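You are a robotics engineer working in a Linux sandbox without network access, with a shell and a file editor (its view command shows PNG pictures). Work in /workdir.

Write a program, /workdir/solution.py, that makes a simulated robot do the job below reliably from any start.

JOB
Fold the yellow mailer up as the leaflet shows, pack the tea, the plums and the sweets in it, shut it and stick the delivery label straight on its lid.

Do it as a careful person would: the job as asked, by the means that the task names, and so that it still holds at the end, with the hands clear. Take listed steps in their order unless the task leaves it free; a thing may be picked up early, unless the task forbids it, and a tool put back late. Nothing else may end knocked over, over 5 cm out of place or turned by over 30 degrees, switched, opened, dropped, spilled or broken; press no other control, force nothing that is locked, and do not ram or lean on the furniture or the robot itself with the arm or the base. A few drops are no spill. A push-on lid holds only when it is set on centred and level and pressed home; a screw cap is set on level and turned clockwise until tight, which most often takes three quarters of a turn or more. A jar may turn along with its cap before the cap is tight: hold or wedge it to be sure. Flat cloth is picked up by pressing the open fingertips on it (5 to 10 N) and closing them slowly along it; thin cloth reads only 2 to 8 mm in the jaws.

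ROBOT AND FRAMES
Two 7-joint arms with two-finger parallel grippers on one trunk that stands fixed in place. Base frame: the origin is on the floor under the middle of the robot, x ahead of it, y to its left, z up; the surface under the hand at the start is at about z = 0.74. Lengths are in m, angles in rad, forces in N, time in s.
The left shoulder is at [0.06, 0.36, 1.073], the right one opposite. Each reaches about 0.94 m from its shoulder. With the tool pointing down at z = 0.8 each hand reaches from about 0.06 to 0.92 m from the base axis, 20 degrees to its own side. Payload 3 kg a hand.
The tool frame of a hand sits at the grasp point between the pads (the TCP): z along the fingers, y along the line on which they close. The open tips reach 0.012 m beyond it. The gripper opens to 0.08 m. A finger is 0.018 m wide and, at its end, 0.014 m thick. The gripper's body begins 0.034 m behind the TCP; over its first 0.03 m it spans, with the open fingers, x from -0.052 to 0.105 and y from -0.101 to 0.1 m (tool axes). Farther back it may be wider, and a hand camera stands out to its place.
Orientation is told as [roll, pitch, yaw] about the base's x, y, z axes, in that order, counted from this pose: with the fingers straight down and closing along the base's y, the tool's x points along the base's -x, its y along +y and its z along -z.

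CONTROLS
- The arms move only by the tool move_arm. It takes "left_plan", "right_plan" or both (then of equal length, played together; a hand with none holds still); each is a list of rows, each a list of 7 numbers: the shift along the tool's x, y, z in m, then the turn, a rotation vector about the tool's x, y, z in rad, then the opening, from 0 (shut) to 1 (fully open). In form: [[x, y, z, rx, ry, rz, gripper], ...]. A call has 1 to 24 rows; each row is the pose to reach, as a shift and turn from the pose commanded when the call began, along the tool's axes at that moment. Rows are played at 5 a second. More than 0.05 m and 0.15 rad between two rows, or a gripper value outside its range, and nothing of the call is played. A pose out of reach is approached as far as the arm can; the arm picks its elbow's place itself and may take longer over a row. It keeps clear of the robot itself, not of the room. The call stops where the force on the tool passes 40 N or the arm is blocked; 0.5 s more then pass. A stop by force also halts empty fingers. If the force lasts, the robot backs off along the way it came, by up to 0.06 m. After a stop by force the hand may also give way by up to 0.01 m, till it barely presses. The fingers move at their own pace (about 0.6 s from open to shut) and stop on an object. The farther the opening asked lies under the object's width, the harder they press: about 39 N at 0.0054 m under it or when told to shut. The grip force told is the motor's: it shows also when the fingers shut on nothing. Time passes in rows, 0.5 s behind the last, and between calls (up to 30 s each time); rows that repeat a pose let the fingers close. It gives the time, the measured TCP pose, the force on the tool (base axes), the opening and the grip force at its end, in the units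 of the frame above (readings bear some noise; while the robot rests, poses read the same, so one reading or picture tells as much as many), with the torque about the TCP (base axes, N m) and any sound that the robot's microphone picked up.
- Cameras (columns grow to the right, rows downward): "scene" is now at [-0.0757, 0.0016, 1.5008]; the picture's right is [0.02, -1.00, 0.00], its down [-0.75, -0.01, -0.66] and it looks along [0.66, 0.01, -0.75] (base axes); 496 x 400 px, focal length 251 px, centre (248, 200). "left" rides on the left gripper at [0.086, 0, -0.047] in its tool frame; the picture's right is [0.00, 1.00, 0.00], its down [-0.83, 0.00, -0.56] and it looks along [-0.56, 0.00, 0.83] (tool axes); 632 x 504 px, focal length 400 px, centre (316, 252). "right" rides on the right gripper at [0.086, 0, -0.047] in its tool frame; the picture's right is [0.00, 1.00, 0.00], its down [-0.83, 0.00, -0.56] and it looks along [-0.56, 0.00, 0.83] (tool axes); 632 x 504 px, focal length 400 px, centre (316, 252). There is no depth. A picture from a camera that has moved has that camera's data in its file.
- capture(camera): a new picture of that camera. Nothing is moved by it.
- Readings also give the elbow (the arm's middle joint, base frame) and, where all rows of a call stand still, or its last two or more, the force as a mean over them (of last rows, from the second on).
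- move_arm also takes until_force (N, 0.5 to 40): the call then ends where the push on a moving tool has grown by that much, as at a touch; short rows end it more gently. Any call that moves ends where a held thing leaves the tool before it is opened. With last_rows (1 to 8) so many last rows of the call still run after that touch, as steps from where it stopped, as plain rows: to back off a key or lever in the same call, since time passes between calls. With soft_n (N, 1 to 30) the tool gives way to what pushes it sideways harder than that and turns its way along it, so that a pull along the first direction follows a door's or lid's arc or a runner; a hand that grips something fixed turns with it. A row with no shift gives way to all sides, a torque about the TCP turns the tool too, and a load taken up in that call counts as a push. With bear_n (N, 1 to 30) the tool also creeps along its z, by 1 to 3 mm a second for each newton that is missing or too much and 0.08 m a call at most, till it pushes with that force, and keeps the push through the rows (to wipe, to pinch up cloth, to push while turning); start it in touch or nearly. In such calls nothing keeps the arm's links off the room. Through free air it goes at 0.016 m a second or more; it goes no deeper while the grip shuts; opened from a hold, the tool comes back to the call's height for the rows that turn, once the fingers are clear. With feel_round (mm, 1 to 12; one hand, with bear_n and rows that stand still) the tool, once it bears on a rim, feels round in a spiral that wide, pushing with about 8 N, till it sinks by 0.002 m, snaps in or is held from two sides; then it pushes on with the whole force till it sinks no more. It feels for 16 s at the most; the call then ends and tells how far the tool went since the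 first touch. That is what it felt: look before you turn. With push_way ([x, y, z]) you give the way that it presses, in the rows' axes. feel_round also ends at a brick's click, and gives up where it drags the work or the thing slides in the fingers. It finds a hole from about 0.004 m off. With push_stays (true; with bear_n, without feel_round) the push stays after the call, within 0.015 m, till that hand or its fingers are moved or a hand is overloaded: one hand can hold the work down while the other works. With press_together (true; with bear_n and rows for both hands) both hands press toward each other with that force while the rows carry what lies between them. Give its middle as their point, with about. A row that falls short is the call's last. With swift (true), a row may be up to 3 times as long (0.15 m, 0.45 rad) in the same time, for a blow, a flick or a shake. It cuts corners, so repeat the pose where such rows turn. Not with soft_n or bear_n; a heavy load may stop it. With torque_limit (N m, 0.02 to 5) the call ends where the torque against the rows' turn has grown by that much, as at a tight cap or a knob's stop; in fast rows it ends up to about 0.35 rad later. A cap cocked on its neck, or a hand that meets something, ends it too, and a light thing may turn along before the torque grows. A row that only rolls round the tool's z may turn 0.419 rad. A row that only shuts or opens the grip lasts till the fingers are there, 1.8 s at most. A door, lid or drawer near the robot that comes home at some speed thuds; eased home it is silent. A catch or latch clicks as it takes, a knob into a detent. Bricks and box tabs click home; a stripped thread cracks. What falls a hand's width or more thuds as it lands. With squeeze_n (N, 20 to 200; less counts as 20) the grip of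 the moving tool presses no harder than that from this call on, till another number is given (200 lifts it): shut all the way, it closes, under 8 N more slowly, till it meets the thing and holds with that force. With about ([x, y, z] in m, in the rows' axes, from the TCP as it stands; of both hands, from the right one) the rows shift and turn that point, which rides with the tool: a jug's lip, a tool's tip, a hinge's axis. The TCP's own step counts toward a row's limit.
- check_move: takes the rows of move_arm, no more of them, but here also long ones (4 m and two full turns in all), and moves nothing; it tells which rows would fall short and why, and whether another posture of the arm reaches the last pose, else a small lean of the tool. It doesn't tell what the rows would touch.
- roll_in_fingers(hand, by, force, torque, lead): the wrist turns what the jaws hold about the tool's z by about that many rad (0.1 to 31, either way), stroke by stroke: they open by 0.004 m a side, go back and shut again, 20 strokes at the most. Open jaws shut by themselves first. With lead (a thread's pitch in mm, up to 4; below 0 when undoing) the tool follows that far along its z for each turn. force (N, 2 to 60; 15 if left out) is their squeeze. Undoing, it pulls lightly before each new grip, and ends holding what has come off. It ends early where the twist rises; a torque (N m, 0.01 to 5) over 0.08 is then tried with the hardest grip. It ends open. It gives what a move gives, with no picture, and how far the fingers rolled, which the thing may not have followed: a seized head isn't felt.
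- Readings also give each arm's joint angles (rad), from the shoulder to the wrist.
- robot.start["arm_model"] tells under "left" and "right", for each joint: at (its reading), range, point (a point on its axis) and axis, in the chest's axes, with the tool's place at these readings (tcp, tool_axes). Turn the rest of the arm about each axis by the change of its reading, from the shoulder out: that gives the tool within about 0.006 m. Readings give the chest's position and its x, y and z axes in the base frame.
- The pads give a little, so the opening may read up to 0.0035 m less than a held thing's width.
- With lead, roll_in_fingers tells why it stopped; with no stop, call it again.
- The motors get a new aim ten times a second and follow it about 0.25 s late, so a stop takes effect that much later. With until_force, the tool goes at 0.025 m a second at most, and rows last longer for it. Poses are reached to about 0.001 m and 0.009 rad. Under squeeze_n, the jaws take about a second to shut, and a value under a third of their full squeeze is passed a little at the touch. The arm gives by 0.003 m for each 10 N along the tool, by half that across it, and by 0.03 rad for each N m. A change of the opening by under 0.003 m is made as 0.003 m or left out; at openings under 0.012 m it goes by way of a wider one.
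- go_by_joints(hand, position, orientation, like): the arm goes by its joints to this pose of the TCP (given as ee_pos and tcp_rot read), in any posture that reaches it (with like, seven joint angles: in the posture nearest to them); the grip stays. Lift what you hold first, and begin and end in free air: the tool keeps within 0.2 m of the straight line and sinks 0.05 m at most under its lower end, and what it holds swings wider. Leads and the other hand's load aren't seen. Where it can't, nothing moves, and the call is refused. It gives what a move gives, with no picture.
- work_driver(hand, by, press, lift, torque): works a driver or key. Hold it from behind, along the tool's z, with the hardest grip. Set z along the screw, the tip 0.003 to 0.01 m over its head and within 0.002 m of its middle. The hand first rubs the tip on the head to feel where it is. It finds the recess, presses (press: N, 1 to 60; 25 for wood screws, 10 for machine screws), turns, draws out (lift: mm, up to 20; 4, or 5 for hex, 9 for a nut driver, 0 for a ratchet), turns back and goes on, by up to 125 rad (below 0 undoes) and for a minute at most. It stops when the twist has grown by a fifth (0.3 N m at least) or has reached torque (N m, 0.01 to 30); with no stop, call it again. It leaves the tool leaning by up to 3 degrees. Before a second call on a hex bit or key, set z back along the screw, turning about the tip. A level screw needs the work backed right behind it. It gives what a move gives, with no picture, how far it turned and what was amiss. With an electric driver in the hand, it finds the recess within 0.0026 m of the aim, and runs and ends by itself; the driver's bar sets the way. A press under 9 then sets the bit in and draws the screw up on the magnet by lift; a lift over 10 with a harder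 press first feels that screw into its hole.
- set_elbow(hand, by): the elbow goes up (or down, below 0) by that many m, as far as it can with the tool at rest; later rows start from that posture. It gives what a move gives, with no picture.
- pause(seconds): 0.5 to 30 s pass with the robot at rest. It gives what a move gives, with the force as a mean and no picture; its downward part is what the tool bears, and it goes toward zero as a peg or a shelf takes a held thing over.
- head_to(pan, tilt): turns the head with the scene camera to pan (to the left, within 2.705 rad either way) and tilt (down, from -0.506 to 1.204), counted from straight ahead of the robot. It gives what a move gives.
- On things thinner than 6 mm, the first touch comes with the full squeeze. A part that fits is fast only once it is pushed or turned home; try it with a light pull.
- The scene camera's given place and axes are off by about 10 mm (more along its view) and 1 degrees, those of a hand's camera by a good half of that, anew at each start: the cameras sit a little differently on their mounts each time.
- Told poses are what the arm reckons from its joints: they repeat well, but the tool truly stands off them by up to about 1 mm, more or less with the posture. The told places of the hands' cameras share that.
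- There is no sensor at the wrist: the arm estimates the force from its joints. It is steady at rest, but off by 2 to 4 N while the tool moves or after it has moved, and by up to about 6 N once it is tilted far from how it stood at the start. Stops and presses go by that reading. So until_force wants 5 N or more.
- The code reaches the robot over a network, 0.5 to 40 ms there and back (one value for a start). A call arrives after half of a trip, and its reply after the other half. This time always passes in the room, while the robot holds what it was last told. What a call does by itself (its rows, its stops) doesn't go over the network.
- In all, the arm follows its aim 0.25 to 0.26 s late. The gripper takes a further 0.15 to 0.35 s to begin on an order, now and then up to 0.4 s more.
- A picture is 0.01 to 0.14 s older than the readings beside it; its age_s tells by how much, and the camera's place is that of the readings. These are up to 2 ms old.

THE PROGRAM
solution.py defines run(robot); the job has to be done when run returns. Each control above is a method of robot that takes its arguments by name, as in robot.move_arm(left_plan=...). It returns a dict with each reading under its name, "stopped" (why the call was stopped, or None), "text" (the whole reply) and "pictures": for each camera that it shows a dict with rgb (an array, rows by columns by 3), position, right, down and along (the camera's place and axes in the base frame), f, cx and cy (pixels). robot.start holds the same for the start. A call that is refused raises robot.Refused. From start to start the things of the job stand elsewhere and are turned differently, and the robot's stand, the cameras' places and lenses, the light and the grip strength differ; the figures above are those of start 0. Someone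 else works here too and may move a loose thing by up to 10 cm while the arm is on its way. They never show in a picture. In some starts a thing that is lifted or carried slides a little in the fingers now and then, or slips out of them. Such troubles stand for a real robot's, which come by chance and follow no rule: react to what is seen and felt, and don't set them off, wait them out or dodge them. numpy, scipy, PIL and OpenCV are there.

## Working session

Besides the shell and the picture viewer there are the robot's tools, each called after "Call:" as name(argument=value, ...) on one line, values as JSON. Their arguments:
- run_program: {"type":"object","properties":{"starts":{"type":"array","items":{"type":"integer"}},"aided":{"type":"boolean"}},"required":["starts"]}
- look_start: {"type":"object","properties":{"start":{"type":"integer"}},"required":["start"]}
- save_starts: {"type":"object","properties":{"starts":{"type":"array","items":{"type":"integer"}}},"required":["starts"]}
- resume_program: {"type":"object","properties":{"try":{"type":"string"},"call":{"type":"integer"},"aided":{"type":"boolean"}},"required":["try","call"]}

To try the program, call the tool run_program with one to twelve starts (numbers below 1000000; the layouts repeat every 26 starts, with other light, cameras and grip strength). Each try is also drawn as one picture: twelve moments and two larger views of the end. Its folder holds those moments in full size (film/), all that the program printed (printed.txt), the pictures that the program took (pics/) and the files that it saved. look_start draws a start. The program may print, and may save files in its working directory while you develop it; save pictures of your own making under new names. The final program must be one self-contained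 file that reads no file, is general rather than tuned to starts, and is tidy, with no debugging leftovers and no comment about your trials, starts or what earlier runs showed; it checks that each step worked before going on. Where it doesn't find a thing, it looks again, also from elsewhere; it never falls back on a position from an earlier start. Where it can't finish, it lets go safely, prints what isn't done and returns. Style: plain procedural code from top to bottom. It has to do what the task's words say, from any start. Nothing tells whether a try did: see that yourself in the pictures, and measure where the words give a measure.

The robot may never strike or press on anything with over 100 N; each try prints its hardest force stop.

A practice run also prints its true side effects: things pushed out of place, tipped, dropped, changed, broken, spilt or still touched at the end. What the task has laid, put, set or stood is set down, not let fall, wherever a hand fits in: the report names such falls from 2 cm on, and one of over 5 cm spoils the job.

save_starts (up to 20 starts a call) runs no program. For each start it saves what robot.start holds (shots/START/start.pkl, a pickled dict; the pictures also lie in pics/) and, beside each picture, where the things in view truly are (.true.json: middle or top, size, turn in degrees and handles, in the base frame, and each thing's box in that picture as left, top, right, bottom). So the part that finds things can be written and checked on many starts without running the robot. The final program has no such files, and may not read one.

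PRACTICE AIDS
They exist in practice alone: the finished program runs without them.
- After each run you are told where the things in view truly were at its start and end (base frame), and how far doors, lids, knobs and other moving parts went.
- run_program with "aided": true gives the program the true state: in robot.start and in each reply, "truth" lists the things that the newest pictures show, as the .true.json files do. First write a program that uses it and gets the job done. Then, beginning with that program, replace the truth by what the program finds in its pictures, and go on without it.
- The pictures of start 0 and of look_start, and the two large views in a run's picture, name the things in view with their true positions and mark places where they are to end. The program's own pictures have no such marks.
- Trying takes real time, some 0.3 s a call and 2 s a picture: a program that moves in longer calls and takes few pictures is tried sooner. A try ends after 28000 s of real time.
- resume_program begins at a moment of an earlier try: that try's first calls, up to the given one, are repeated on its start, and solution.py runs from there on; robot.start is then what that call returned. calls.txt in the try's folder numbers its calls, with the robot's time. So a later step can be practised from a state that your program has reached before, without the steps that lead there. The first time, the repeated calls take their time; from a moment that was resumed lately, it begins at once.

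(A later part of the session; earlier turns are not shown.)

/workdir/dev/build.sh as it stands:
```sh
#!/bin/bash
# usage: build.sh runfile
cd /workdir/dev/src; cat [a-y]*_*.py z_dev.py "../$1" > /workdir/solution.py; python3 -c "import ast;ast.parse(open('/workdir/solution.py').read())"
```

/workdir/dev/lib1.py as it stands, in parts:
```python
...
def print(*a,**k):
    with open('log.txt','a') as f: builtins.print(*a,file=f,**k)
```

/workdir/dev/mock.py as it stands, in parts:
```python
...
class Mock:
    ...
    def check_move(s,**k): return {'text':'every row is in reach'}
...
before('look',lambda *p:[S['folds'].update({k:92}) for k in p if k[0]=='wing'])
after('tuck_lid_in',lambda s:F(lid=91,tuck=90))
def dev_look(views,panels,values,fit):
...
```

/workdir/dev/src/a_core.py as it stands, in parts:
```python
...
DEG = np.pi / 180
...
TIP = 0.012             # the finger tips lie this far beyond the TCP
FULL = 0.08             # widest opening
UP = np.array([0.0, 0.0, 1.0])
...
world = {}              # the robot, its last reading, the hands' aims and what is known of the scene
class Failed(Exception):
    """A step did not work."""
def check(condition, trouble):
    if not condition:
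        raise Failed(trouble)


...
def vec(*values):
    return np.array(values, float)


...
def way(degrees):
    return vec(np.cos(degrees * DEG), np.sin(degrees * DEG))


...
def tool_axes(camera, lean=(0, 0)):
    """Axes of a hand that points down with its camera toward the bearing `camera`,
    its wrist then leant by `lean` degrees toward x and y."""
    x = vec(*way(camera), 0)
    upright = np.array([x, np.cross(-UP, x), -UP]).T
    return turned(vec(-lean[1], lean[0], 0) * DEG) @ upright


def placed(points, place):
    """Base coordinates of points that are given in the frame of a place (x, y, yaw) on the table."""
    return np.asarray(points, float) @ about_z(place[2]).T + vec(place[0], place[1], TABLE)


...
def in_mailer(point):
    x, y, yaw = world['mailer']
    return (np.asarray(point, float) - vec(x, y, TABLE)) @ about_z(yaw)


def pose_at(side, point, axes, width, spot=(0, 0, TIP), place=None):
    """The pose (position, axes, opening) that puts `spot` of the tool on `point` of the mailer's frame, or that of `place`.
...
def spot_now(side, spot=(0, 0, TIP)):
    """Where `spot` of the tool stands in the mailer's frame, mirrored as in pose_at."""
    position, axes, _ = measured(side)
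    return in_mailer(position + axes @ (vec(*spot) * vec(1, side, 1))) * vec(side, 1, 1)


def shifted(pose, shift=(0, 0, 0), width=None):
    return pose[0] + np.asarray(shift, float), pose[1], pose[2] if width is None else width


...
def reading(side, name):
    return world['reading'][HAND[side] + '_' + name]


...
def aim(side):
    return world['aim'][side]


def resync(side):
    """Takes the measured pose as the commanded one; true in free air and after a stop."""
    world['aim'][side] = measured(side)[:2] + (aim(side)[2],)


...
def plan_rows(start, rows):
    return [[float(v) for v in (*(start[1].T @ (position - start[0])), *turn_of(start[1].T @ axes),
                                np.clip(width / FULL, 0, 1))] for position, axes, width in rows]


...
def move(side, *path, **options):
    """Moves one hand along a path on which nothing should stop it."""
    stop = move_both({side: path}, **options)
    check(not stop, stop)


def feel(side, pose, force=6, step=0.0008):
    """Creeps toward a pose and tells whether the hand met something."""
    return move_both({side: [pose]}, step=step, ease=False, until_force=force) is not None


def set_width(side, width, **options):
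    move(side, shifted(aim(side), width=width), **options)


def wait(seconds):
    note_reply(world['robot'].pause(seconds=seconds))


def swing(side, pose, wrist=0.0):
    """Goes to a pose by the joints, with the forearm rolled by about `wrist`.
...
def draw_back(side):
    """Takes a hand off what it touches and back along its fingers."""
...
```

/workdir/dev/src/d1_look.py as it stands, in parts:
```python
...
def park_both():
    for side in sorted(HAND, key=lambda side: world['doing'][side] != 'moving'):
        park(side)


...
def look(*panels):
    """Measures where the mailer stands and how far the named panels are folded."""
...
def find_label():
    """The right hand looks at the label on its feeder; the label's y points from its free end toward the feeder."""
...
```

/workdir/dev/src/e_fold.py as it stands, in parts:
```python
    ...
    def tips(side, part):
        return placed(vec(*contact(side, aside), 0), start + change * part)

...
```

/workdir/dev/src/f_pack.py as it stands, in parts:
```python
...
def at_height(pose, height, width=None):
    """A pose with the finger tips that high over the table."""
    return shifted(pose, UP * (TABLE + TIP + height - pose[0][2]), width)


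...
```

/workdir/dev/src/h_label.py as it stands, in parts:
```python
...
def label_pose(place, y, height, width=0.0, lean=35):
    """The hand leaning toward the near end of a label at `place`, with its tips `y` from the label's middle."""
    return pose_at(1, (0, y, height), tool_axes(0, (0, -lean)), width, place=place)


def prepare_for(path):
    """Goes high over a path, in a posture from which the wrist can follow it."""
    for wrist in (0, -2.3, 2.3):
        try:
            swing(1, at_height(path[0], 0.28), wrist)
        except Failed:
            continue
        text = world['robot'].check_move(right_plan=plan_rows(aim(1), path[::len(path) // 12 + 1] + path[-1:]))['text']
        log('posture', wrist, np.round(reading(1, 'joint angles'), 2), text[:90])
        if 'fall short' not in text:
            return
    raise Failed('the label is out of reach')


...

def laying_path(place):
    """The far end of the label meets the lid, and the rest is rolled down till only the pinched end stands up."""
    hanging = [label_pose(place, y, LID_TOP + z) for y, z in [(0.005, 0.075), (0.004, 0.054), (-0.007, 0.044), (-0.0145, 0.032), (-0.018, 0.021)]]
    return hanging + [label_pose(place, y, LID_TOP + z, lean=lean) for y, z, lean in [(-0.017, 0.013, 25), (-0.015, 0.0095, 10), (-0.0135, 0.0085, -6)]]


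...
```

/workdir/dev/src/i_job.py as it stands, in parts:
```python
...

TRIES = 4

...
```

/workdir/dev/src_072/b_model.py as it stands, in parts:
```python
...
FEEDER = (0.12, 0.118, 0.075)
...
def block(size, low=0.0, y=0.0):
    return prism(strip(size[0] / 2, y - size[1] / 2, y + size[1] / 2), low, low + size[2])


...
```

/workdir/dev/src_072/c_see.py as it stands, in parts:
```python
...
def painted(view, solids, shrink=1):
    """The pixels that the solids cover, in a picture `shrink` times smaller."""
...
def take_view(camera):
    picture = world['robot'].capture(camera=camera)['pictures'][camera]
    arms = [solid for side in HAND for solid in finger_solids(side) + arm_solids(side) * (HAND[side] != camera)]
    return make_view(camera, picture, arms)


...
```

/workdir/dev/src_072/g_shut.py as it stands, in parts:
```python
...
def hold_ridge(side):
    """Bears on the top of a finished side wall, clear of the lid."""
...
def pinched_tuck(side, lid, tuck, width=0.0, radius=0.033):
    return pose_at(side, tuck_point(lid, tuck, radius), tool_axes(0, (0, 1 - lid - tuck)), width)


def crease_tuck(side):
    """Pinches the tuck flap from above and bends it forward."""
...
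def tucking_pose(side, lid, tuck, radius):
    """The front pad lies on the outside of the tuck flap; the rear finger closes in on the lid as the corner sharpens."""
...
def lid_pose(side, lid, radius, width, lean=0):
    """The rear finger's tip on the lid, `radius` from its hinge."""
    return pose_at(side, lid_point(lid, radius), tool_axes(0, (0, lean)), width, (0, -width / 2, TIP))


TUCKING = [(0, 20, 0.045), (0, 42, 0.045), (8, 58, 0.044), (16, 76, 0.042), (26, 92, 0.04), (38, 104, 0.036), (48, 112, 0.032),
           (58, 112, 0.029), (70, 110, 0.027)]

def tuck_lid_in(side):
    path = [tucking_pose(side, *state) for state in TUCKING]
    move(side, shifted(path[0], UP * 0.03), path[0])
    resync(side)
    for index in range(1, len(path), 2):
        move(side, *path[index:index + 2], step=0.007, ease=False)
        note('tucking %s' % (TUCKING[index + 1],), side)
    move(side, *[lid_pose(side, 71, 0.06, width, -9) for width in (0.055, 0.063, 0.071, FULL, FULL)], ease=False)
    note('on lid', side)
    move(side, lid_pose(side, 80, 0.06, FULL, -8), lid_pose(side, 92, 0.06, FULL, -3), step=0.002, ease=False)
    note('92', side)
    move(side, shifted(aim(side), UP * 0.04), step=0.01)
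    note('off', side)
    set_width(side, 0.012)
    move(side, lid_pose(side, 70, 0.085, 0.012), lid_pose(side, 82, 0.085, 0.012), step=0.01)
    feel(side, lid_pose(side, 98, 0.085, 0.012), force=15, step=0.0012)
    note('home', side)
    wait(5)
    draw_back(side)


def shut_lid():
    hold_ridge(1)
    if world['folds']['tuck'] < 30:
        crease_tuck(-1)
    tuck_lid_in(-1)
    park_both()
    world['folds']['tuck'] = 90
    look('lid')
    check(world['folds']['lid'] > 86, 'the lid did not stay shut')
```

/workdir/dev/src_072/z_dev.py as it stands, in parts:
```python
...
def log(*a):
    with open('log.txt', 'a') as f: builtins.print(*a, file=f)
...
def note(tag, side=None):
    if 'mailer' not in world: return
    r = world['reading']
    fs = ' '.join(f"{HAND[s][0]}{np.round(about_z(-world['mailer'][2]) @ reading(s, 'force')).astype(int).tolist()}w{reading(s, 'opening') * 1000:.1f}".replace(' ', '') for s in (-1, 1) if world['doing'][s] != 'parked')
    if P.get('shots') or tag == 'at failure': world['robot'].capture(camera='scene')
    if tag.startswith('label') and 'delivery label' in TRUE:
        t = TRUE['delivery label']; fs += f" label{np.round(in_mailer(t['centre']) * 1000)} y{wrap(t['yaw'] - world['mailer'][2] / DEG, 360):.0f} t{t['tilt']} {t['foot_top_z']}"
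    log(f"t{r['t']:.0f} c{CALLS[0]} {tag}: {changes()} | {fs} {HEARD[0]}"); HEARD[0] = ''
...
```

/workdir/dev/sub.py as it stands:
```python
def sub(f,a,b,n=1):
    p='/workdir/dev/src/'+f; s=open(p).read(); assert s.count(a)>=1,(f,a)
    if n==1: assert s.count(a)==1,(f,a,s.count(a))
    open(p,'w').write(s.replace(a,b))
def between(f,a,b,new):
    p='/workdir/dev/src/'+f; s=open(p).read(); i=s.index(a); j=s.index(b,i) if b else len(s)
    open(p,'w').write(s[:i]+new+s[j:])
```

```bash
cd /workdir; python3 - <<'E'
exec(open('/workdir/dev/sub.py').read())
between('h_label.py','def prepare_for','def laying_path','''def can_follow(path):
    text = world['robot'].check_move(right_plan=plan_rows(aim(1), path[::len(path) // 8 + 1] + path[-1:]))['text']
    log('posture', np.round(reading(1, 'joint angles'), 2), text[:90])
    return 'fall short' not in text


def prepare_for(*paths):
    """Goes high over the first of the paths, in a posture from which the wrist can follow it."""
    for wrist in (0, -2.3, 2.3):
        try:
            swing(1, at_height(paths[0][0], 0.28), wrist)
        except Failed:
            continue
        if can_follow(paths[0]):
            return
    raise Failed('the label is out of reach')


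def picking_path(place, lean):
    """The front pad carries the free end of the label upward; then the rear finger draws near."""
    def under(angle, gap, width):
        edge = vec(0, -0.0133, FEEDER[2]) + 0.0267 * vec(0, *way(180 - angle))
        tip = edge + 0.014 * vec(0, *way(lean - 90)) - gap * vec(0, *way(lean))
        return pose_at(1, tip, tool_axes(0, (0, -lean)), width, (0, width / 2, TIP), place)

    wide, top = (0.014 * way(lean)[0] + 0.005) / way(lean)[1], 65 - lean
    start = under(0, 0.007, wide)
    rising = [under(angle, np.interp(angle, [0, 8], [0.001, -0.0005]), wide) for angle in np.linspace(0, top, 11)]
    closing = [under(top, -0.0005, width) for width in np.arange(0.022, wide - 0.003, 0.0035)[::-1]]
    return [shifted(start, -0.04 * start[1][:, 2]), start, *rising, *closing]


def is_on_feeder():
    view = take_view('right')
    patch = painted(view, [placed(block((0.04, 0.04, 0), FEEDER[2], 0.015), world['label'])]) & ~view['hidden']
    log('   feeder', np.round(np.percentile(view['value'][patch], [25, 50, 75]), 2))
    return np.percentile(view['value'][patch], 75) > 0.8


def draw_label_out(goal):
    """Slides a label that has been pushed back on its feeder to `goal` under the finger tips."""
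    move(1, *[label_pose(world['label'], 0.015, FEEDER[2] + z, 0.025, 0) for z in (0.06, 0.012)])
    check(feel(1, label_pose(world['label'], 0.015, FEEDER[2] - 0.004, 0.025, 0), step=0.0005), 'the label was not felt')
    note('label felt', 1)
    start = shifted(aim(1), -UP * 0.001)
    move(1, start, shifted(start, (*(goal - world['label'])[:2], 0)), step=0.002)
    note('label drawn', 1)
    move(1, shifted(aim(1), UP * 0.03), step=0.01)
    find_label()


def take_label():
    """Lifts the free end of the label, pinches it and peels the label off its feeder. The more the hand can lean, the better."""
    find_label()
    first = world.setdefault('first label place', world['label'])
    if 0.008 < np.linalg.norm((world['label'] - first)[:2]) < 0.06:
        draw_label_out(first)
    place = world['label']
    prepare_for(picking_path(place, 17))
    lean = next((lean for lean in (35, 30, 25, 21) if can_follow(picking_path(place, lean + 4))), 17)
    path = picking_path(place, lean)
    move(1, path[0])
    resync(1)
    move(1, path[1], step=0.004)
    move(1, *path[2:13], step=0.001, ease=False)
    note('label raised %d' % lean, 1)
    move(1, *path[12:], step=0.0007, ease=False)
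    note('label lifted', 1)
    set_width(1, 0, squeeze_n=20)
    note('label pinched', 1)
    move(1, *[label_pose(place, y, FEEDER[2] + z, lean=lean) for y, z in [(-0.013, 0.032), (-0.005, 0.05), (0.006, 0.068)]], step=0.005, ease=False)
    move(1, label_pose(place, -0.02, 0.22, lean=17), step=0.03)
    note('label peeled', 1)
    check(not is_on_feeder(), 'the label stayed on its feeder')
    world['label taken'] = True


''')
sub('h_label.py','''def prepare_for(*paths):
    """Goes high over the first of the paths, in''','''def prepare_for(path):
    """Goes high over a path, in''')
sub('h_label.py','paths[0][0]','path[0]'); sub('h_label.py','can_follow(paths[0])','can_follow(path)')
E
cat > dev/r8.py <<'E'
def spoil():
    if abs(world['label'][0] - 0.423) < 0.005 or abs(world['label'][0] - 0.531) < 0.003 or abs(world['label'][0] - 0.64) < 0.004:
        find_label(); world['first label place'] = p = world['label']
        draw_label_out(p + vec(*0.025 * way(p[2] / DEG + 90), 0))
def job():
    yield 'finding the things', survey, (), ()
    yield 'spoil', spoil, (), ()
    yield 'label', take_label, (), ()
def attempt(step, *a, panels=()): return step(*a)
E
dev/build.sh r8.py
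```

```text
(no output)
```

Call:
run_program(starts=[43,39,26,32], aided=true)

```text
start 43: the program ran to its end; ended at 63 s after 42 calls; force stops 0; side effects: order label is still touched; picture: runs/074_start43/film.png
truly, at the start (base frame, m): yellow mailer middle [0.4, 0.154, 0.741], turned -102.0 degrees; tea middle [0.542, 0.491, 0.752], turned -177.0 degrees; yellow mailer inside top [0.404, 0.153, 0.743], turned -102.0 degrees; plums middle [0.387, 0.509, 0.751], turned 171.0 degrees; sweets middle [0.637, 0.387, 0.749], turned -130.0 degrees; delivery label middle [0.423, -0.104, 0.815], turned -121.0 degrees; yellow mailer right outer wall middle [0.374, 0.028, 0.741], turned to -0.0 degrees (shut 90.0, open 0.0); yellow mailer right back ear middle [0.461, 0.019, 0.741], turned to 0.0 degrees (shut 90.0, open 0.0); yellow mailer right wall top middle [0.367, -0.006, 0.741], turned to 0.0 degrees (shut 90.0, open 0.0); yellow mailer right inner wall middle [0.361, -0.038, 0.741], turned to 0.0 degrees (shut 90.0, open 0.0); label feeder middle [0.459, -0.127, 0.777], turned -121.0 degrees; yellow mailer right front ear middle [0.291, 0.053, 0.741], turned to -0.0 degrees (shut 90.0, open 0.0); yellow mailer back wall middle [0.486, 0.136, 0.741], turned to -0.0 degrees (shut 90.0, open 0.0); yellow mailer right lid wing middle [0.549, 0.012, 0.741], turned to 0.0 degrees (shut 90.0, open 0.0); yellow mailer front wall middle [0.314, 0.172, 0.741], turned to 0.0 degrees (shut 90.0, open 0.0); yellow mailer lid middle [0.571, 0.119, 0.741], turned to -0.0 degrees (shut 90.0, open 0.0)
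truly, at the end (base frame, m): yellow mailer middle [0.4, 0.154, 0.741], turned -102.0 degrees; tea middle [0.542, 0.491, 0.752], turned -177.0 degrees; yellow mailer inside top [0.404, 0.153, 0.743], turned -102.0 degrees; plums middle [0.387, 0.509, 0.751], turned 171.0 degrees; sweets middle [0.637, 0.387, 0.749], turned -130.0 degrees; delivery label middle [0.41, -0.097, 0.938], turned -121.0 degrees; label feeder middle [0.459, -0.127, 0.777], turned -121.0 degrees; yellow mailer right inner wall middle [0.361, -0.038, 0.741], turned to 0.0 degrees (shut 90.0, open 0.0); yellow mailer right wall top middle [0.367, -0.006, 0.741], turned to 0.0 degrees (shut 90.0, open 0.0); yellow mailer right outer wall middle [0.374, 0.028, 0.741], turned to -0.0 degrees (shut 90.0, open 0.0); yellow mailer right back ear middle [0.461, 0.019, 0.741], turned to 0.0 degrees (shut 90.0, open 0.0); yellow mailer left inner wall middle [0.439, 0.346, 0.741], turned to 0.0 degrees (shut 90.0, open 0.0); yellow mailer left wall top middle [0.433, 0.314, 0.741], turned to 0.0 degrees (shut 90.0, open 0.0); yellow mailer left outer wall middle [0.426, 0.28, 0.741], turned to -0.0 degrees (shut 90.0, open 0.0); yellow mailer right lid wing middle [0.549, 0.012, 0.741], turned to 0.0 degrees (shut 90.0, open 0.0); yellow mailer right front ear middle [0.291, 0.053, 0.741], turned to -0.0 degrees (shut 90.0, open 0.0)
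truly, parts that move: yellow mailer right outer wall turns from 90 (shut) to 0 (open) degrees: -0 at the start, -0 to -0 on the way, -0 at the end; yellow mailer right back ear turns from 90 (shut) to 0 (open) degrees: 0 at the start, 0 to 0 on the way, 0 at the end; yellow mailer right wall top turns from 90 (shut) to 0 (open) degrees: 0 at the start, 0 to 0 on the way, 0 at the end; yellow mailer right inner wall turns from 90 (shut) to 0 (open) degrees: 0 at the start, 0 to 0 on the way, 0 at the end; yellow mailer right front ear turns from 90 (shut) to 0 (open) degrees: -0 at the start, -0 to -0 on the way, -0 at the end; yellow mailer back wall turns from 90 (shut) to 0 (open) degrees: -0 at the start, -0 to -0 on the way, -0 at the end; yellow mailer right lid wing turns from 90 (shut) to 0 (open) degrees: 0 at the start, 0 to 0 on the way, 0 at the end; yellow mailer front wall turns from 90 (shut) to 0 (open) degrees: 0 at the start, 0 to 0 on the way, 0 at the end
The mailer is folded, packed, shut and labelled.

start 39: the program ran to its end; ended at 57 s after 33 calls; force stops 0; side effects: order label is still touched; picture: runs/074_start39/film.png
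truly, at the start (base frame, m): yellow mailer middle [0.51, 0.083, 0.741], turned -41.0 degrees; tea middle [0.64, 0.419, 0.752], turned 91.0 degrees; yellow mailer inside top [0.512, 0.086, 0.743], turned -41.0 degrees; plums middle [0.429, 0.463, 0.751], turned -69.0 degrees; sweets middle [0.723, 0.489, 0.749], turned -166.0 degrees; delivery label middle [0.455, -0.315, 0.815], turned -72.0 degrees; yellow mailer front wall middle [0.452, 0.017, 0.741], turned to 0.0 degrees (shut 90.0, open 0.0); yellow mailer right front ear middle [0.543, -0.062, 0.741], turned to -0.0 degrees (shut 90.0, open 0.0); yellow mailer left lid wing middle [0.544, 0.287, 0.741], turned to 0.0 degrees (shut 90.0, open 0.0); yellow mailer left front ear middle [0.362, 0.097, 0.741], turned to -0.0 degrees (shut 90.0, open 0.0); yellow mailer left back ear middle [0.477, 0.228, 0.741], turned to 0.0 degrees (shut 90.0, open 0.0); yellow mailer left inner wall middle [0.363, 0.213, 0.741], turned to 0.0 degrees (shut 90.0, open 0.0); yellow mailer left wall top middle [0.388, 0.191, 0.741], turned to 0.0 degrees (shut 90.0, open 0.0); yellow mailer right outer wall middle [0.607, -0.002, 0.741], turned to -0.0 degrees (shut 90.0, open 0.0); yellow mailer left outer wall middle [0.413, 0.168, 0.741], turned to -0.0 degrees (shut 90.0, open 0.0); label feeder middle [0.496, -0.302, 0.777], turned -72.0 degrees
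truly, at the end (base frame, m): yellow mailer middle [0.51, 0.083, 0.741], turned -41.0 degrees; tea middle [0.64, 0.419, 0.752], turned 91.0 degrees; yellow mailer inside top [0.512, 0.086, 0.743], turned -41.0 degrees; plums middle [0.429, 0.463, 0.751], turned -69.0 degrees; sweets middle [0.723, 0.489, 0.749], turned -166.0 degrees; delivery label middle [0.442, -0.319, 0.938], turned -72.0 degrees; label feeder middle [0.496, -0.302, 0.777], turned -72.0 degrees; yellow mailer left inner wall middle [0.363, 0.213, 0.741], turned to 0.0 degrees (shut 90.0, open 0.0); yellow mailer left wall top middle [0.388, 0.191, 0.741], turned to 0.0 degrees (shut 90.0, open 0.0); yellow mailer left back ear middle [0.477, 0.228, 0.741], turned to 0.0 degrees (shut 90.0, open 0.0); yellow mailer left outer wall middle [0.413, 0.168, 0.741], turned to -0.0 degrees (shut 90.0, open 0.0); yellow mailer left lid wing middle [0.544, 0.287, 0.741], turned to 0.0 degrees (shut 90.0, open 0.0); yellow mailer left front ear middle [0.362, 0.097, 0.741], turned to -0.0 degrees (shut 90.0, open 0.0); yellow mailer back wall middle [0.568, 0.149, 0.741], turned to -0.0 degrees (shut 90.0, open 0.0); yellow mailer lid middle [0.625, 0.214, 0.741], turned to -0.0 degrees (shut 90.0, open 0.0); yellow mailer right front ear middle [0.543, -0.062, 0.741], turned to -0.0 degrees (shut 90.0, open 0.0)
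truly, parts that move: yellow mailer front wall turns from 90 (shut) to 0 (open) degrees: 0 at the start, 0 to 0 on the way, 0 at the end; yellow mailer right front ear turns from 90 (shut) to 0 (open) degrees: -0 at the start, -0 to -0 on the way, -0 at the end; yellow mailer left lid wing turns from 90 (shut) to 0 (open) degrees: 0 at the start, 0 to 0 on the way, 0 at the end; yellow mailer left front ear turns from 90 (shut) to 0 (open) degrees: -0 at the start, -0 to -0 on the way, -0 at the end; yellow mailer left back ear turns from 90 (shut) to 0 (open) degrees: 0 at the start, 0 to 0 on the way, 0 at the end; yellow mailer left inner wall turns from 90 (shut) to 0 (open) degrees: 0 at the start, 0 to 0 on the way, 0 at the end; yellow mailer left wall top turns from 90 (shut) to 0 (open) degrees: 0 at the start, 0 to 0 on the way, 0 at the end; yellow mailer right outer wall turns from 90 (shut) to 0 (open) degrees: -0 at the start, -0 to -0 on the way, -0 at the end
The mailer is folded, packed, shut and labelled.

start 26: the program ran to its end; ended at 51 s after 33 calls; force stops 0; side effects: order label is still touched; picture: runs/074_start26/film.png
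truly, at the start (base frame, m): yellow mailer middle [0.602, 0.082, 0.741], turned -40.0 degrees; tea middle [0.652, 0.499, 0.752], turned 5.0 degrees; yellow mailer inside top [0.604, 0.085, 0.743], turned -40.0 degrees; plums middle [0.503, 0.359, 0.751], turned -106.0 degrees; sweets middle [0.635, 0.401, 0.749], turned -31.0 degrees; delivery label middle [0.485, -0.379, 0.815], turned -95.0 degrees; yellow mailer front wall middle [0.546, 0.014, 0.741], turned to 0.0 degrees (shut 90.0, open 0.0); yellow mailer right front ear middle [0.639, -0.062, 0.741], turned to -0.0 degrees (shut 90.0, open 0.0); yellow mailer left front ear middle [0.454, 0.093, 0.741], turned to -0.0 degrees (shut 90.0, open 0.0); yellow mailer right outer wall middle [0.701, -0.001, 0.741], turned to -0.0 degrees (shut 90.0, open 0.0); yellow mailer left outer wall middle [0.503, 0.165, 0.741], turned to -0.0 degrees (shut 90.0, open 0.0); yellow mailer right wall top middle [0.727, -0.023, 0.741], turned to 0.0 degrees (shut 90.0, open 0.0); yellow mailer right inner wall middle [0.752, -0.044, 0.741], turned to 0.0 degrees (shut 90.0, open 0.0); label feeder middle [0.528, -0.382, 0.777], turned -95.0 degrees; yellow mailer left inner wall middle [0.451, 0.208, 0.741], turned to 0.0 degrees (shut 90.0, open 0.0); yellow mailer back wall middle [0.658, 0.149, 0.741], turned to -0.0 degrees (shut 90.0, open 0.0)
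truly, at the end (base frame, m): yellow mailer middle [0.602, 0.082, 0.741], turned -40.0 degrees; tea middle [0.652, 0.499, 0.752], turned 5.0 degrees; yellow mailer inside top [0.604, 0.085, 0.743], turned -40.0 degrees; plums middle [0.503, 0.359, 0.751], turned -106.0 degrees; delivery label middle [0.47, -0.377, 0.938], turned -94.0 degrees; label feeder middle [0.528, -0.382, 0.777], turned -95.0 degrees; yellow mailer left inner wall middle [0.451, 0.208, 0.741], turned to 0.0 degrees (shut 90.0, open 0.0); yellow mailer left wall top middle [0.477, 0.186, 0.741], turned to 0.0 degrees (shut 90.0, open 0.0); yellow mailer left outer wall middle [0.503, 0.165, 0.741], turned to -0.0 degrees (shut 90.0, open 0.0); yellow mailer left back ear middle [0.565, 0.225, 0.741], turned to 0.0 degrees (shut 90.0, open 0.0); yellow mailer left front ear middle [0.454, 0.093, 0.741], turned to -0.0 degrees (shut 90.0, open 0.0); yellow mailer left lid wing middle [0.63, 0.286, 0.741], turned to 0.0 degrees (shut 90.0, open 0.0); yellow mailer back wall middle [0.658, 0.149, 0.741], turned to -0.0 degrees (shut 90.0, open 0.0); yellow mailer front wall middle [0.546, 0.014, 0.741], turned to 0.0 degrees (shut 90.0, open 0.0); yellow mailer lid middle [0.714, 0.216, 0.741], turned to -0.0 degrees (shut 90.0, open 0.0); yellow mailer tuck flap middle [0.767, 0.279, 0.741], turned to -0.0 degrees (shut 90.0, open 0.0)
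truly, parts that move: yellow mailer front wall turns from 90 (shut) to 0 (open) degrees: 0 at the start, 0 to 0 on the way, 0 at the end; yellow mailer right front ear turns from 90 (shut) to 0 (open) degrees: -0 at the start, -0 to -0 on the way, -0 at the end; yellow mailer left front ear turns from 90 (shut) to 0 (open) degrees: -0 at the start, -0 to -0 on the way, -0 at the end; yellow mailer right outer wall turns from 90 (shut) to 0 (open) degrees: -0 at the start, -0 to -0 on the way, -0 at the end; yellow mailer left outer wall turns from 90 (shut) to 0 (open) degrees: -0 at the start, -0 to -0 on the way, -0 at the end; yellow mailer right wall top turns from 90 (shut) to 0 (open) degrees: 0 at the start, 0 to 0 on the way, 0 at the end; yellow mailer right inner wall turns from 90 (shut) to 0 (open) degrees: 0 at the start, 0 to 0 on the way, 0 at the end; yellow mailer left inner wall turns from 90 (shut) to 0 (open) degrees: 0 at the start, 0 to 0 on the way, 0 at the end
The mailer is folded, packed, shut and labelled.

start 32: the program ran to its end; ended at 69 s after 42 calls; force stops 0; side effects: order label is still touched; picture: runs/074_start32/film.png
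truly, at the start (base frame, m): yellow mailer middle [0.479, 0.103, 0.741], turned -109.0 degrees; tea middle [0.709, 0.447, 0.752], turned 112.0 degrees; yellow mailer inside top [0.483, 0.102, 0.743], turned -109.0 degrees; plums middle [0.511, 0.381, 0.751], turned 112.0 degrees; sweets middle [0.675, 0.349, 0.749], turned -43.0 degrees; delivery label middle [0.64, -0.239, 0.815], turned -89.0 degrees; yellow mailer right back ear middle [0.522, -0.039, 0.741], turned to 0.0 degrees (shut 90.0, open 0.0); yellow mailer right wall top middle [0.426, -0.051, 0.741], turned to 0.0 degrees (shut 90.0, open 0.0); yellow mailer right outer wall middle [0.437, -0.019, 0.741], turned to -0.0 degrees (shut 90.0, open 0.0); yellow mailer right inner wall middle [0.415, -0.082, 0.741], turned to 0.0 degrees (shut 90.0, open 0.0); yellow mailer right lid wing middle [0.609, -0.058, 0.741], turned to 0.0 degrees (shut 90.0, open 0.0); yellow mailer right front ear middle [0.358, 0.018, 0.741], turned to -0.0 degrees (shut 90.0, open 0.0); yellow mailer back wall middle [0.563, 0.074, 0.741], turned to -0.0 degrees (shut 90.0, open 0.0); yellow mailer lid middle [0.644, 0.046, 0.741], turned to -0.0 degrees (shut 90.0, open 0.0); yellow mailer front wall middle [0.397, 0.132, 0.741], turned to 0.0 degrees (shut 90.0, open 0.0); yellow mailer left front ear middle [0.437, 0.245, 0.741], turned to -0.0 degrees (shut 90.0, open 0.0)
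truly, at the end (base frame, m): yellow mailer middle [0.479, 0.103, 0.741], turned -109.0 degrees; tea middle [0.709, 0.447, 0.752], turned 112.0 degrees; yellow mailer inside top [0.483, 0.102, 0.743], turned -109.0 degrees; plums middle [0.511, 0.381, 0.751], turned 112.0 degrees; sweets middle [0.675, 0.349, 0.749], turned -43.0 degrees; delivery label middle [0.626, -0.238, 0.939], turned -89.0 degrees; label feeder middle [0.683, -0.239, 0.777], turned -89.0 degrees; yellow mailer left inner wall middle [0.544, 0.289, 0.741], turned to 0.0 degrees (shut 90.0, open 0.0); yellow mailer left wall top middle [0.533, 0.257, 0.741], turned to 0.0 degrees (shut 90.0, open 0.0); yellow mailer left outer wall middle [0.522, 0.225, 0.741], turned to -0.0 degrees (shut 90.0, open 0.0); yellow mailer left front ear middle [0.437, 0.245, 0.741], turned to -0.0 degrees (shut 90.0, open 0.0); yellow mailer right lid wing middle [0.609, -0.058, 0.741], turned to 0.0 degrees (shut 90.0, open 0.0); yellow mailer left back ear middle [0.601, 0.189, 0.741], turned to 0.0 degrees (shut 90.0, open 0.0); yellow mailer right back ear middle [0.522, -0.039, 0.741], turned to 0.0 degrees (shut 90.0, open 0.0); yellow mailer right inner wall middle [0.415, -0.082, 0.741], turned to 0.0 degrees (shut 90.0, open 0.0); yellow mailer front wall middle [0.397, 0.132, 0.741], turned to 0.0 degrees (shut 90.0, open 0.0)
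truly, parts that move: yellow mailer right back ear turns from 90 (shut) to 0 (open) degrees: 0 at the start, 0 to 0 on the way, 0 at the end; yellow mailer right wall top turns from 90 (shut) to 0 (open) degrees: 0 at the start, 0 to 0 on the way, 0 at the end; yellow mailer right outer wall turns from 90 (shut) to 0 (open) degrees: -0 at the start, -0 to -0 on the way, -0 at the end; yellow mailer right inner wall turns from 90 (shut) to 0 (open) degrees: 0 at the start, 0 to 0 on the way, 0 at the end; yellow mailer right lid wing turns from 90 (shut) to 0 (open) degrees: 0 at the start, 0 to 0 on the way, 0 at the end; yellow mailer right front ear turns from 90 (shut) to 0 (open) degrees: -0 at the start, -0 to -0 on the way, -0 at the end; yellow mailer back wall turns from 90 (shut) to 0 (open) degrees: -0 at the start, -0 to -0 on the way, -0 at the end; yellow mailer lid turns from 90 (shut) to 0 (open) degrees: -0 at the start, -0 to -0 on the way, -0 at the end
The mailer is folded, packed, shut and labelled.
```

```bash
cd /workdir; for s in 43 39 26 32; do echo == $s; grep -hE "label|posture|STOP|TEXT" runs/074_start$s/log.txt | tr -s ' ' | sed 's/M\[.*| //' | cut -c1-120 | tail -n +2; done
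```

```text
== 43
 label err [-0.9 -0.5] -0.0
label [ 0.4231 -0.1045 -2.1123] (0.06338604539632797, 0.07766260206699371) [[56, 56]] 1.5550841
t34 c24 label felt: r[-1,0,1]w25.3 label[247. 75. 75.] y-20 t0 [0.815, 0.816] 
t37 c25 label drawn: r[1,-4,5]w26.0 label[247. 75. 75.] y-20 t0 [0.815, 0.816] 
label [ 0.4226 -0.1046 -2.1138] (0.0631861463189125, 0.07745373994112015) [[55, 55]] 1.5604131
label [ 0.4225 -0.1046 -2.1133] (0.06324359774589539, 0.07824555784463882) [[56, 56]] 1.5548148
posture [-0.24 -0.6 0.99 2.57 0.28 0.84 -0.52] every row is in reach
posture [-0.24 -0.6 0.99 2.57 0.28 0.84 -0.52] every row is in reach
t55 c37 label raised 35: r[0,2,-1]w28.8 label[248. 76. 82.] y-20 t0 [0.815, 0.83] 
t57 c38 label lifted: r[1,2,-1]w21.7 label[248. 76. 82.] y-20 t0 [0.815, 0.829] 
t58 c39 label pinched: r[1,2,-1]w0.5 label[249. 79. 86.] y-20 t0 [0.815, 0.838] 
t63 c41 label peeled: r[1,1,-1]w0.5 label[243. 60. 198.] y-20 t75 [0.899, 0.977] 
t63 c42 DONE label
== 39
 label err [ 0.1 -1.5] 0.1
label [ 0.4548 -0.3156 -1.2539] (0.08116023987531662, 0.062010060995817184) [[54, 53]] 1.5742104
posture [-0.03 -0.66 0.12 2.88 0.24 0.64 -1.98] every row is in reach
posture [-0.03 -0.66 0.12 2.88 0.24 0.64 -1.98] every row is in reach
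t44 c28 label raised 35: r[-3,-2,0]w28.6 label[ 222. -333. 82.] y-31 t0 [0.815, 0.829] 
t46 c29 label lifted: r[-3,-2,2]w22.4 label[ 222. -333. 82.] y-31 t0 [0.815, 0.83] 
t52 c30 label pinched: r[-3,-2,2]w0.3 label[ 224. -330. 86.] y-31 t0 [0.815, 0.837] 
t56 c32 label peeled: r[-1,0,2]w0.5 label[ 214. -346. 198.] y-31 t75 [0.899, 0.977] 
t56 c33 DONE label
== 26
 label err [0.1 0.1] 0.5
label [ 0.4848 -0.3792 -1.6476] (0.06075552850961685, 0.08059810101985931) [[56, 56]] 1.5213302
posture [-0.01 -0.56 -0.04 2.82 -0.06 0.58 -1.5 ] every row is in reach
posture [-0.01 -0.56 -0.04 2.82 -0.06 0.58 -1.5 ] every row is in reach
t43 c28 label raised 35: r[0,1,0]w28.6 label[ 207. -428. 82.] y-55 t0 [0.815, 0.829] 
t45 c29 label lifted: r[1,0,0]w21.6 label[ 207. -428. 82.] y-55 t0 [0.815, 0.829] 
t46 c30 label pinched: r[1,1,0]w0.5 label[ 209. -426. 86.] y-55 t0 [0.815, 0.837] 
t51 c32 label peeled: r[1,1,1]w0.5 label[ 192. -438. 198.] y-54 t75 [0.899, 0.977] 
t51 c33 DONE label
== 32
 label err [1.2 2.8] -0.9
label [ 0.641 -0.2359 -1.5662] (0.06105887144804001, 0.08075455576181412) [[54, 54]] 1.7075733
t37 c24 label felt: r[-1,0,0]w24.5 label[268. 266. 75.] y20 t0 [0.815, 0.816] 
t40 c25 label drawn: r[0,-3,2]w25.1 label[268. 266. 75.] y20 t0 [0.815, 0.816] 
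label [ 0.641 -0.2362 -1.5666] (0.08020272850990295, 0.06124193221330643) [[56, 56]] 1.7079545
label [ 0.641 -0.2363 -1.566 ] (0.08030489087104797, 0.06113210320472717) [[52, 51]] 1.7143147
posture [-0.17 -0.02 0.4 2.29 -0.1 0.58 -1.26] every row is in reach
posture [-0.17 -0.02 0.4 2.29 -0.1 0.58 -1.26] every row is in reach
t60 c37 label raised 35: r[-1,-1,-3]w29.1 label[267. 268. 83.] y20 t0 [0.815, 0.83] 
t62 c38 label lifted: r[-2,0,-2]w22.0 label[267. 268. 82.] y20 t0 [0.815, 0.83] 
t63 c39 label pinched: r[-1,0,-2]w0.3 label[266. 272. 86.] y20 t0 [0.815, 0.838] 
t68 c41 label peeled: r[-1,0,-2]w0.3 label[272. 253. 199.] y20 t75 [0.9, 0.978] 
t68 c42 DONE label
```

```bash
cd /workdir; python3 - <<'E'
exec(open('/workdir/dev/sub.py').read())
between('h_label.py','def draw_label_out','def take_label','''def draw_label_out(goal):
    """Slides a label that has been pushed back on its feeder to `goal` under the finger tips."""
    def over(height):
        return pose_at(1, (0, 0.01, FEEDER[2] + height), tool_axes(0, (10, -8)), 0, place=world['label'])

    move(1, over(0.06), over(0.014))
    check(feel(1, over(-0.004), step=0.0005), 'the label was not felt')
    note('label felt', 1)
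    start = shifted(aim(1), -UP * 0.002)
    move(1, start, shifted(start, (*(goal - world['label'])[:2], 0)), step=0.002)
    note('label drawn', 1)
    move(1, shifted(aim(1), UP * 0.03), step=0.01)
    find_label()


''')
sub('h_label.py',"for lean in (35, 30, 25, 21) if","for lean in (35, 28, 22) if")
between('g_shut.py','def tuck_lid_in',None,'''def tuck_lid_in(side):
    """Curls the tuck flap in while the lid comes down, and pushes the lid on till the flap is inside the front wall."""
    lid, tuck = world['folds']['lid'], world['folds']['tuck']
    path = [tucking_pose(side, max(state[0], lid * (lid > 15)), max(state[1], tuck - 22), state[2]) for state in TUCKING]
    move(side, at_height(aim(side), max(0.25, spot_now(side)[2])), shifted(path[0], UP * 0.03), path[0])
    resync(side)
    for index in range(1, len(path), 2):
        move(side, *path[index:index + 2], step=0.007, ease=False)
        note('tucking %s' % (TUCKING[index + 1],), side)
    move(side, *[lid_pose(side, 71, 0.06, width, -9) for width in (0.055, 0.063, 0.071, FULL, FULL)], ease=False)
    note('on lid', side)
    move(side, lid_pose(side, 80, 0.06, FULL, -8), lid_pose(side, 92, 0.06, FULL, -3), step=0.002, ease=False)
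    note('92', side)
    move(side, shifted(aim(side), UP * 0.04), step=0.01)
    note('off', side)


def press_lid_home(side):
    set_width(side, 0.012)
    move(side, lid_pose(side, 62, 0.085, 0.012))
    move(side, lid_pose(side, 70, 0.085, 0.012), lid_pose(side, 82, 0.085, 0.012), step=0.01)
    feel(side, lid_pose(side, 98, 0.085, 0.012), force=15, step=0.0012)
    note('home', side)
    wait(5)
    draw_back(side)


def shut_lid():
    folds = world['folds']
    if folds['lid'] < 65:
        hold_ridge(1)
        if folds['tuck'] < 30:
            crease_tuck(-1)
            folds['tuck'] = 42
        tuck_lid_in(-1)
    press_lid_home(-1)
    park_both()
    folds['tuck'] = 90
    look('lid')
    check(folds['lid'] > 86, 'the lid did not stay shut')


''')
sub('i_job.py','TRIES = 4','TRIES = 5')
E
python3 - <<'E'
exec(open('/workdir/dev/data.py').read())
world['mailer']=vec(0,0,0)
for st in TUCKING[:2]: 
    p=tucking_pose(-1,*st); print(np.round(in_mailer(p[0]+p[1][:,2]*TIP),3))
p=pinched_tuck(-1,0,42,0.04); print(np.round(in_mailer(p[0]+p[1][:,2]*(TIP-0.045)),3))
E
```

```text
[-0.01   0.081  0.239]
[-0.01   0.065  0.231]
[-0.01   0.01   0.232]
```

```bash
cd /workdir; python3 - <<'E'
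exec(open('/workdir/dev/sub.py').read())
sub('g_shut.py',"at_height(aim(side), max(0.25, spot_now(side)[2])), ","")
E
cat > dev/r9.py <<'E'
_take_label = take_label
def take_label():
    if abs(world['label'][0] - 0.664) < 0.005 and 'first label place' not in world:
        find_label(); world['first label place'] = p = world['label']
        draw_label_out(p + vec(*0.025 * way(p[2] / DEG + 90), 0))
    _take_label()
E
sed -i "s/^after('tuck_lid_in'/after('press_lid_home'/" dev/mock.py
dev/build.sh r9.py; python3 dev/mock.py 18 22 2>&1 | tail -12
```

```text
Once more, as the carton slipped out of the fingers.
Once more, as the carton slipped out of the fingers.
Once more, as the carton slipped out of the fingers.
The mailer is folded, packed, shut and labelled.
18 t=909 calls=506 pics=99 drags=3 ['tea', 'sweets'] hand -1 -1 E [ 0.34 -0.09] G [  0.45  -0.02 -90.  ] W [  0.56   0.14 -90.  ] 11s
Once more, as the carton slipped out of the fingers.
Once more, as the carton slipped out of the fingers.
Once more, as the carton slipped out of the fingers.
The mailer is folded, packed, shut and labelled.
22 t=886 calls=496 pics=96 drags=2 ['tea', 'plums'] hand 1 1 E [0.34 0.03] G [  0.45   0.18 -90.  ] W [   0.56    0.2  -108.  ] 10s
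```

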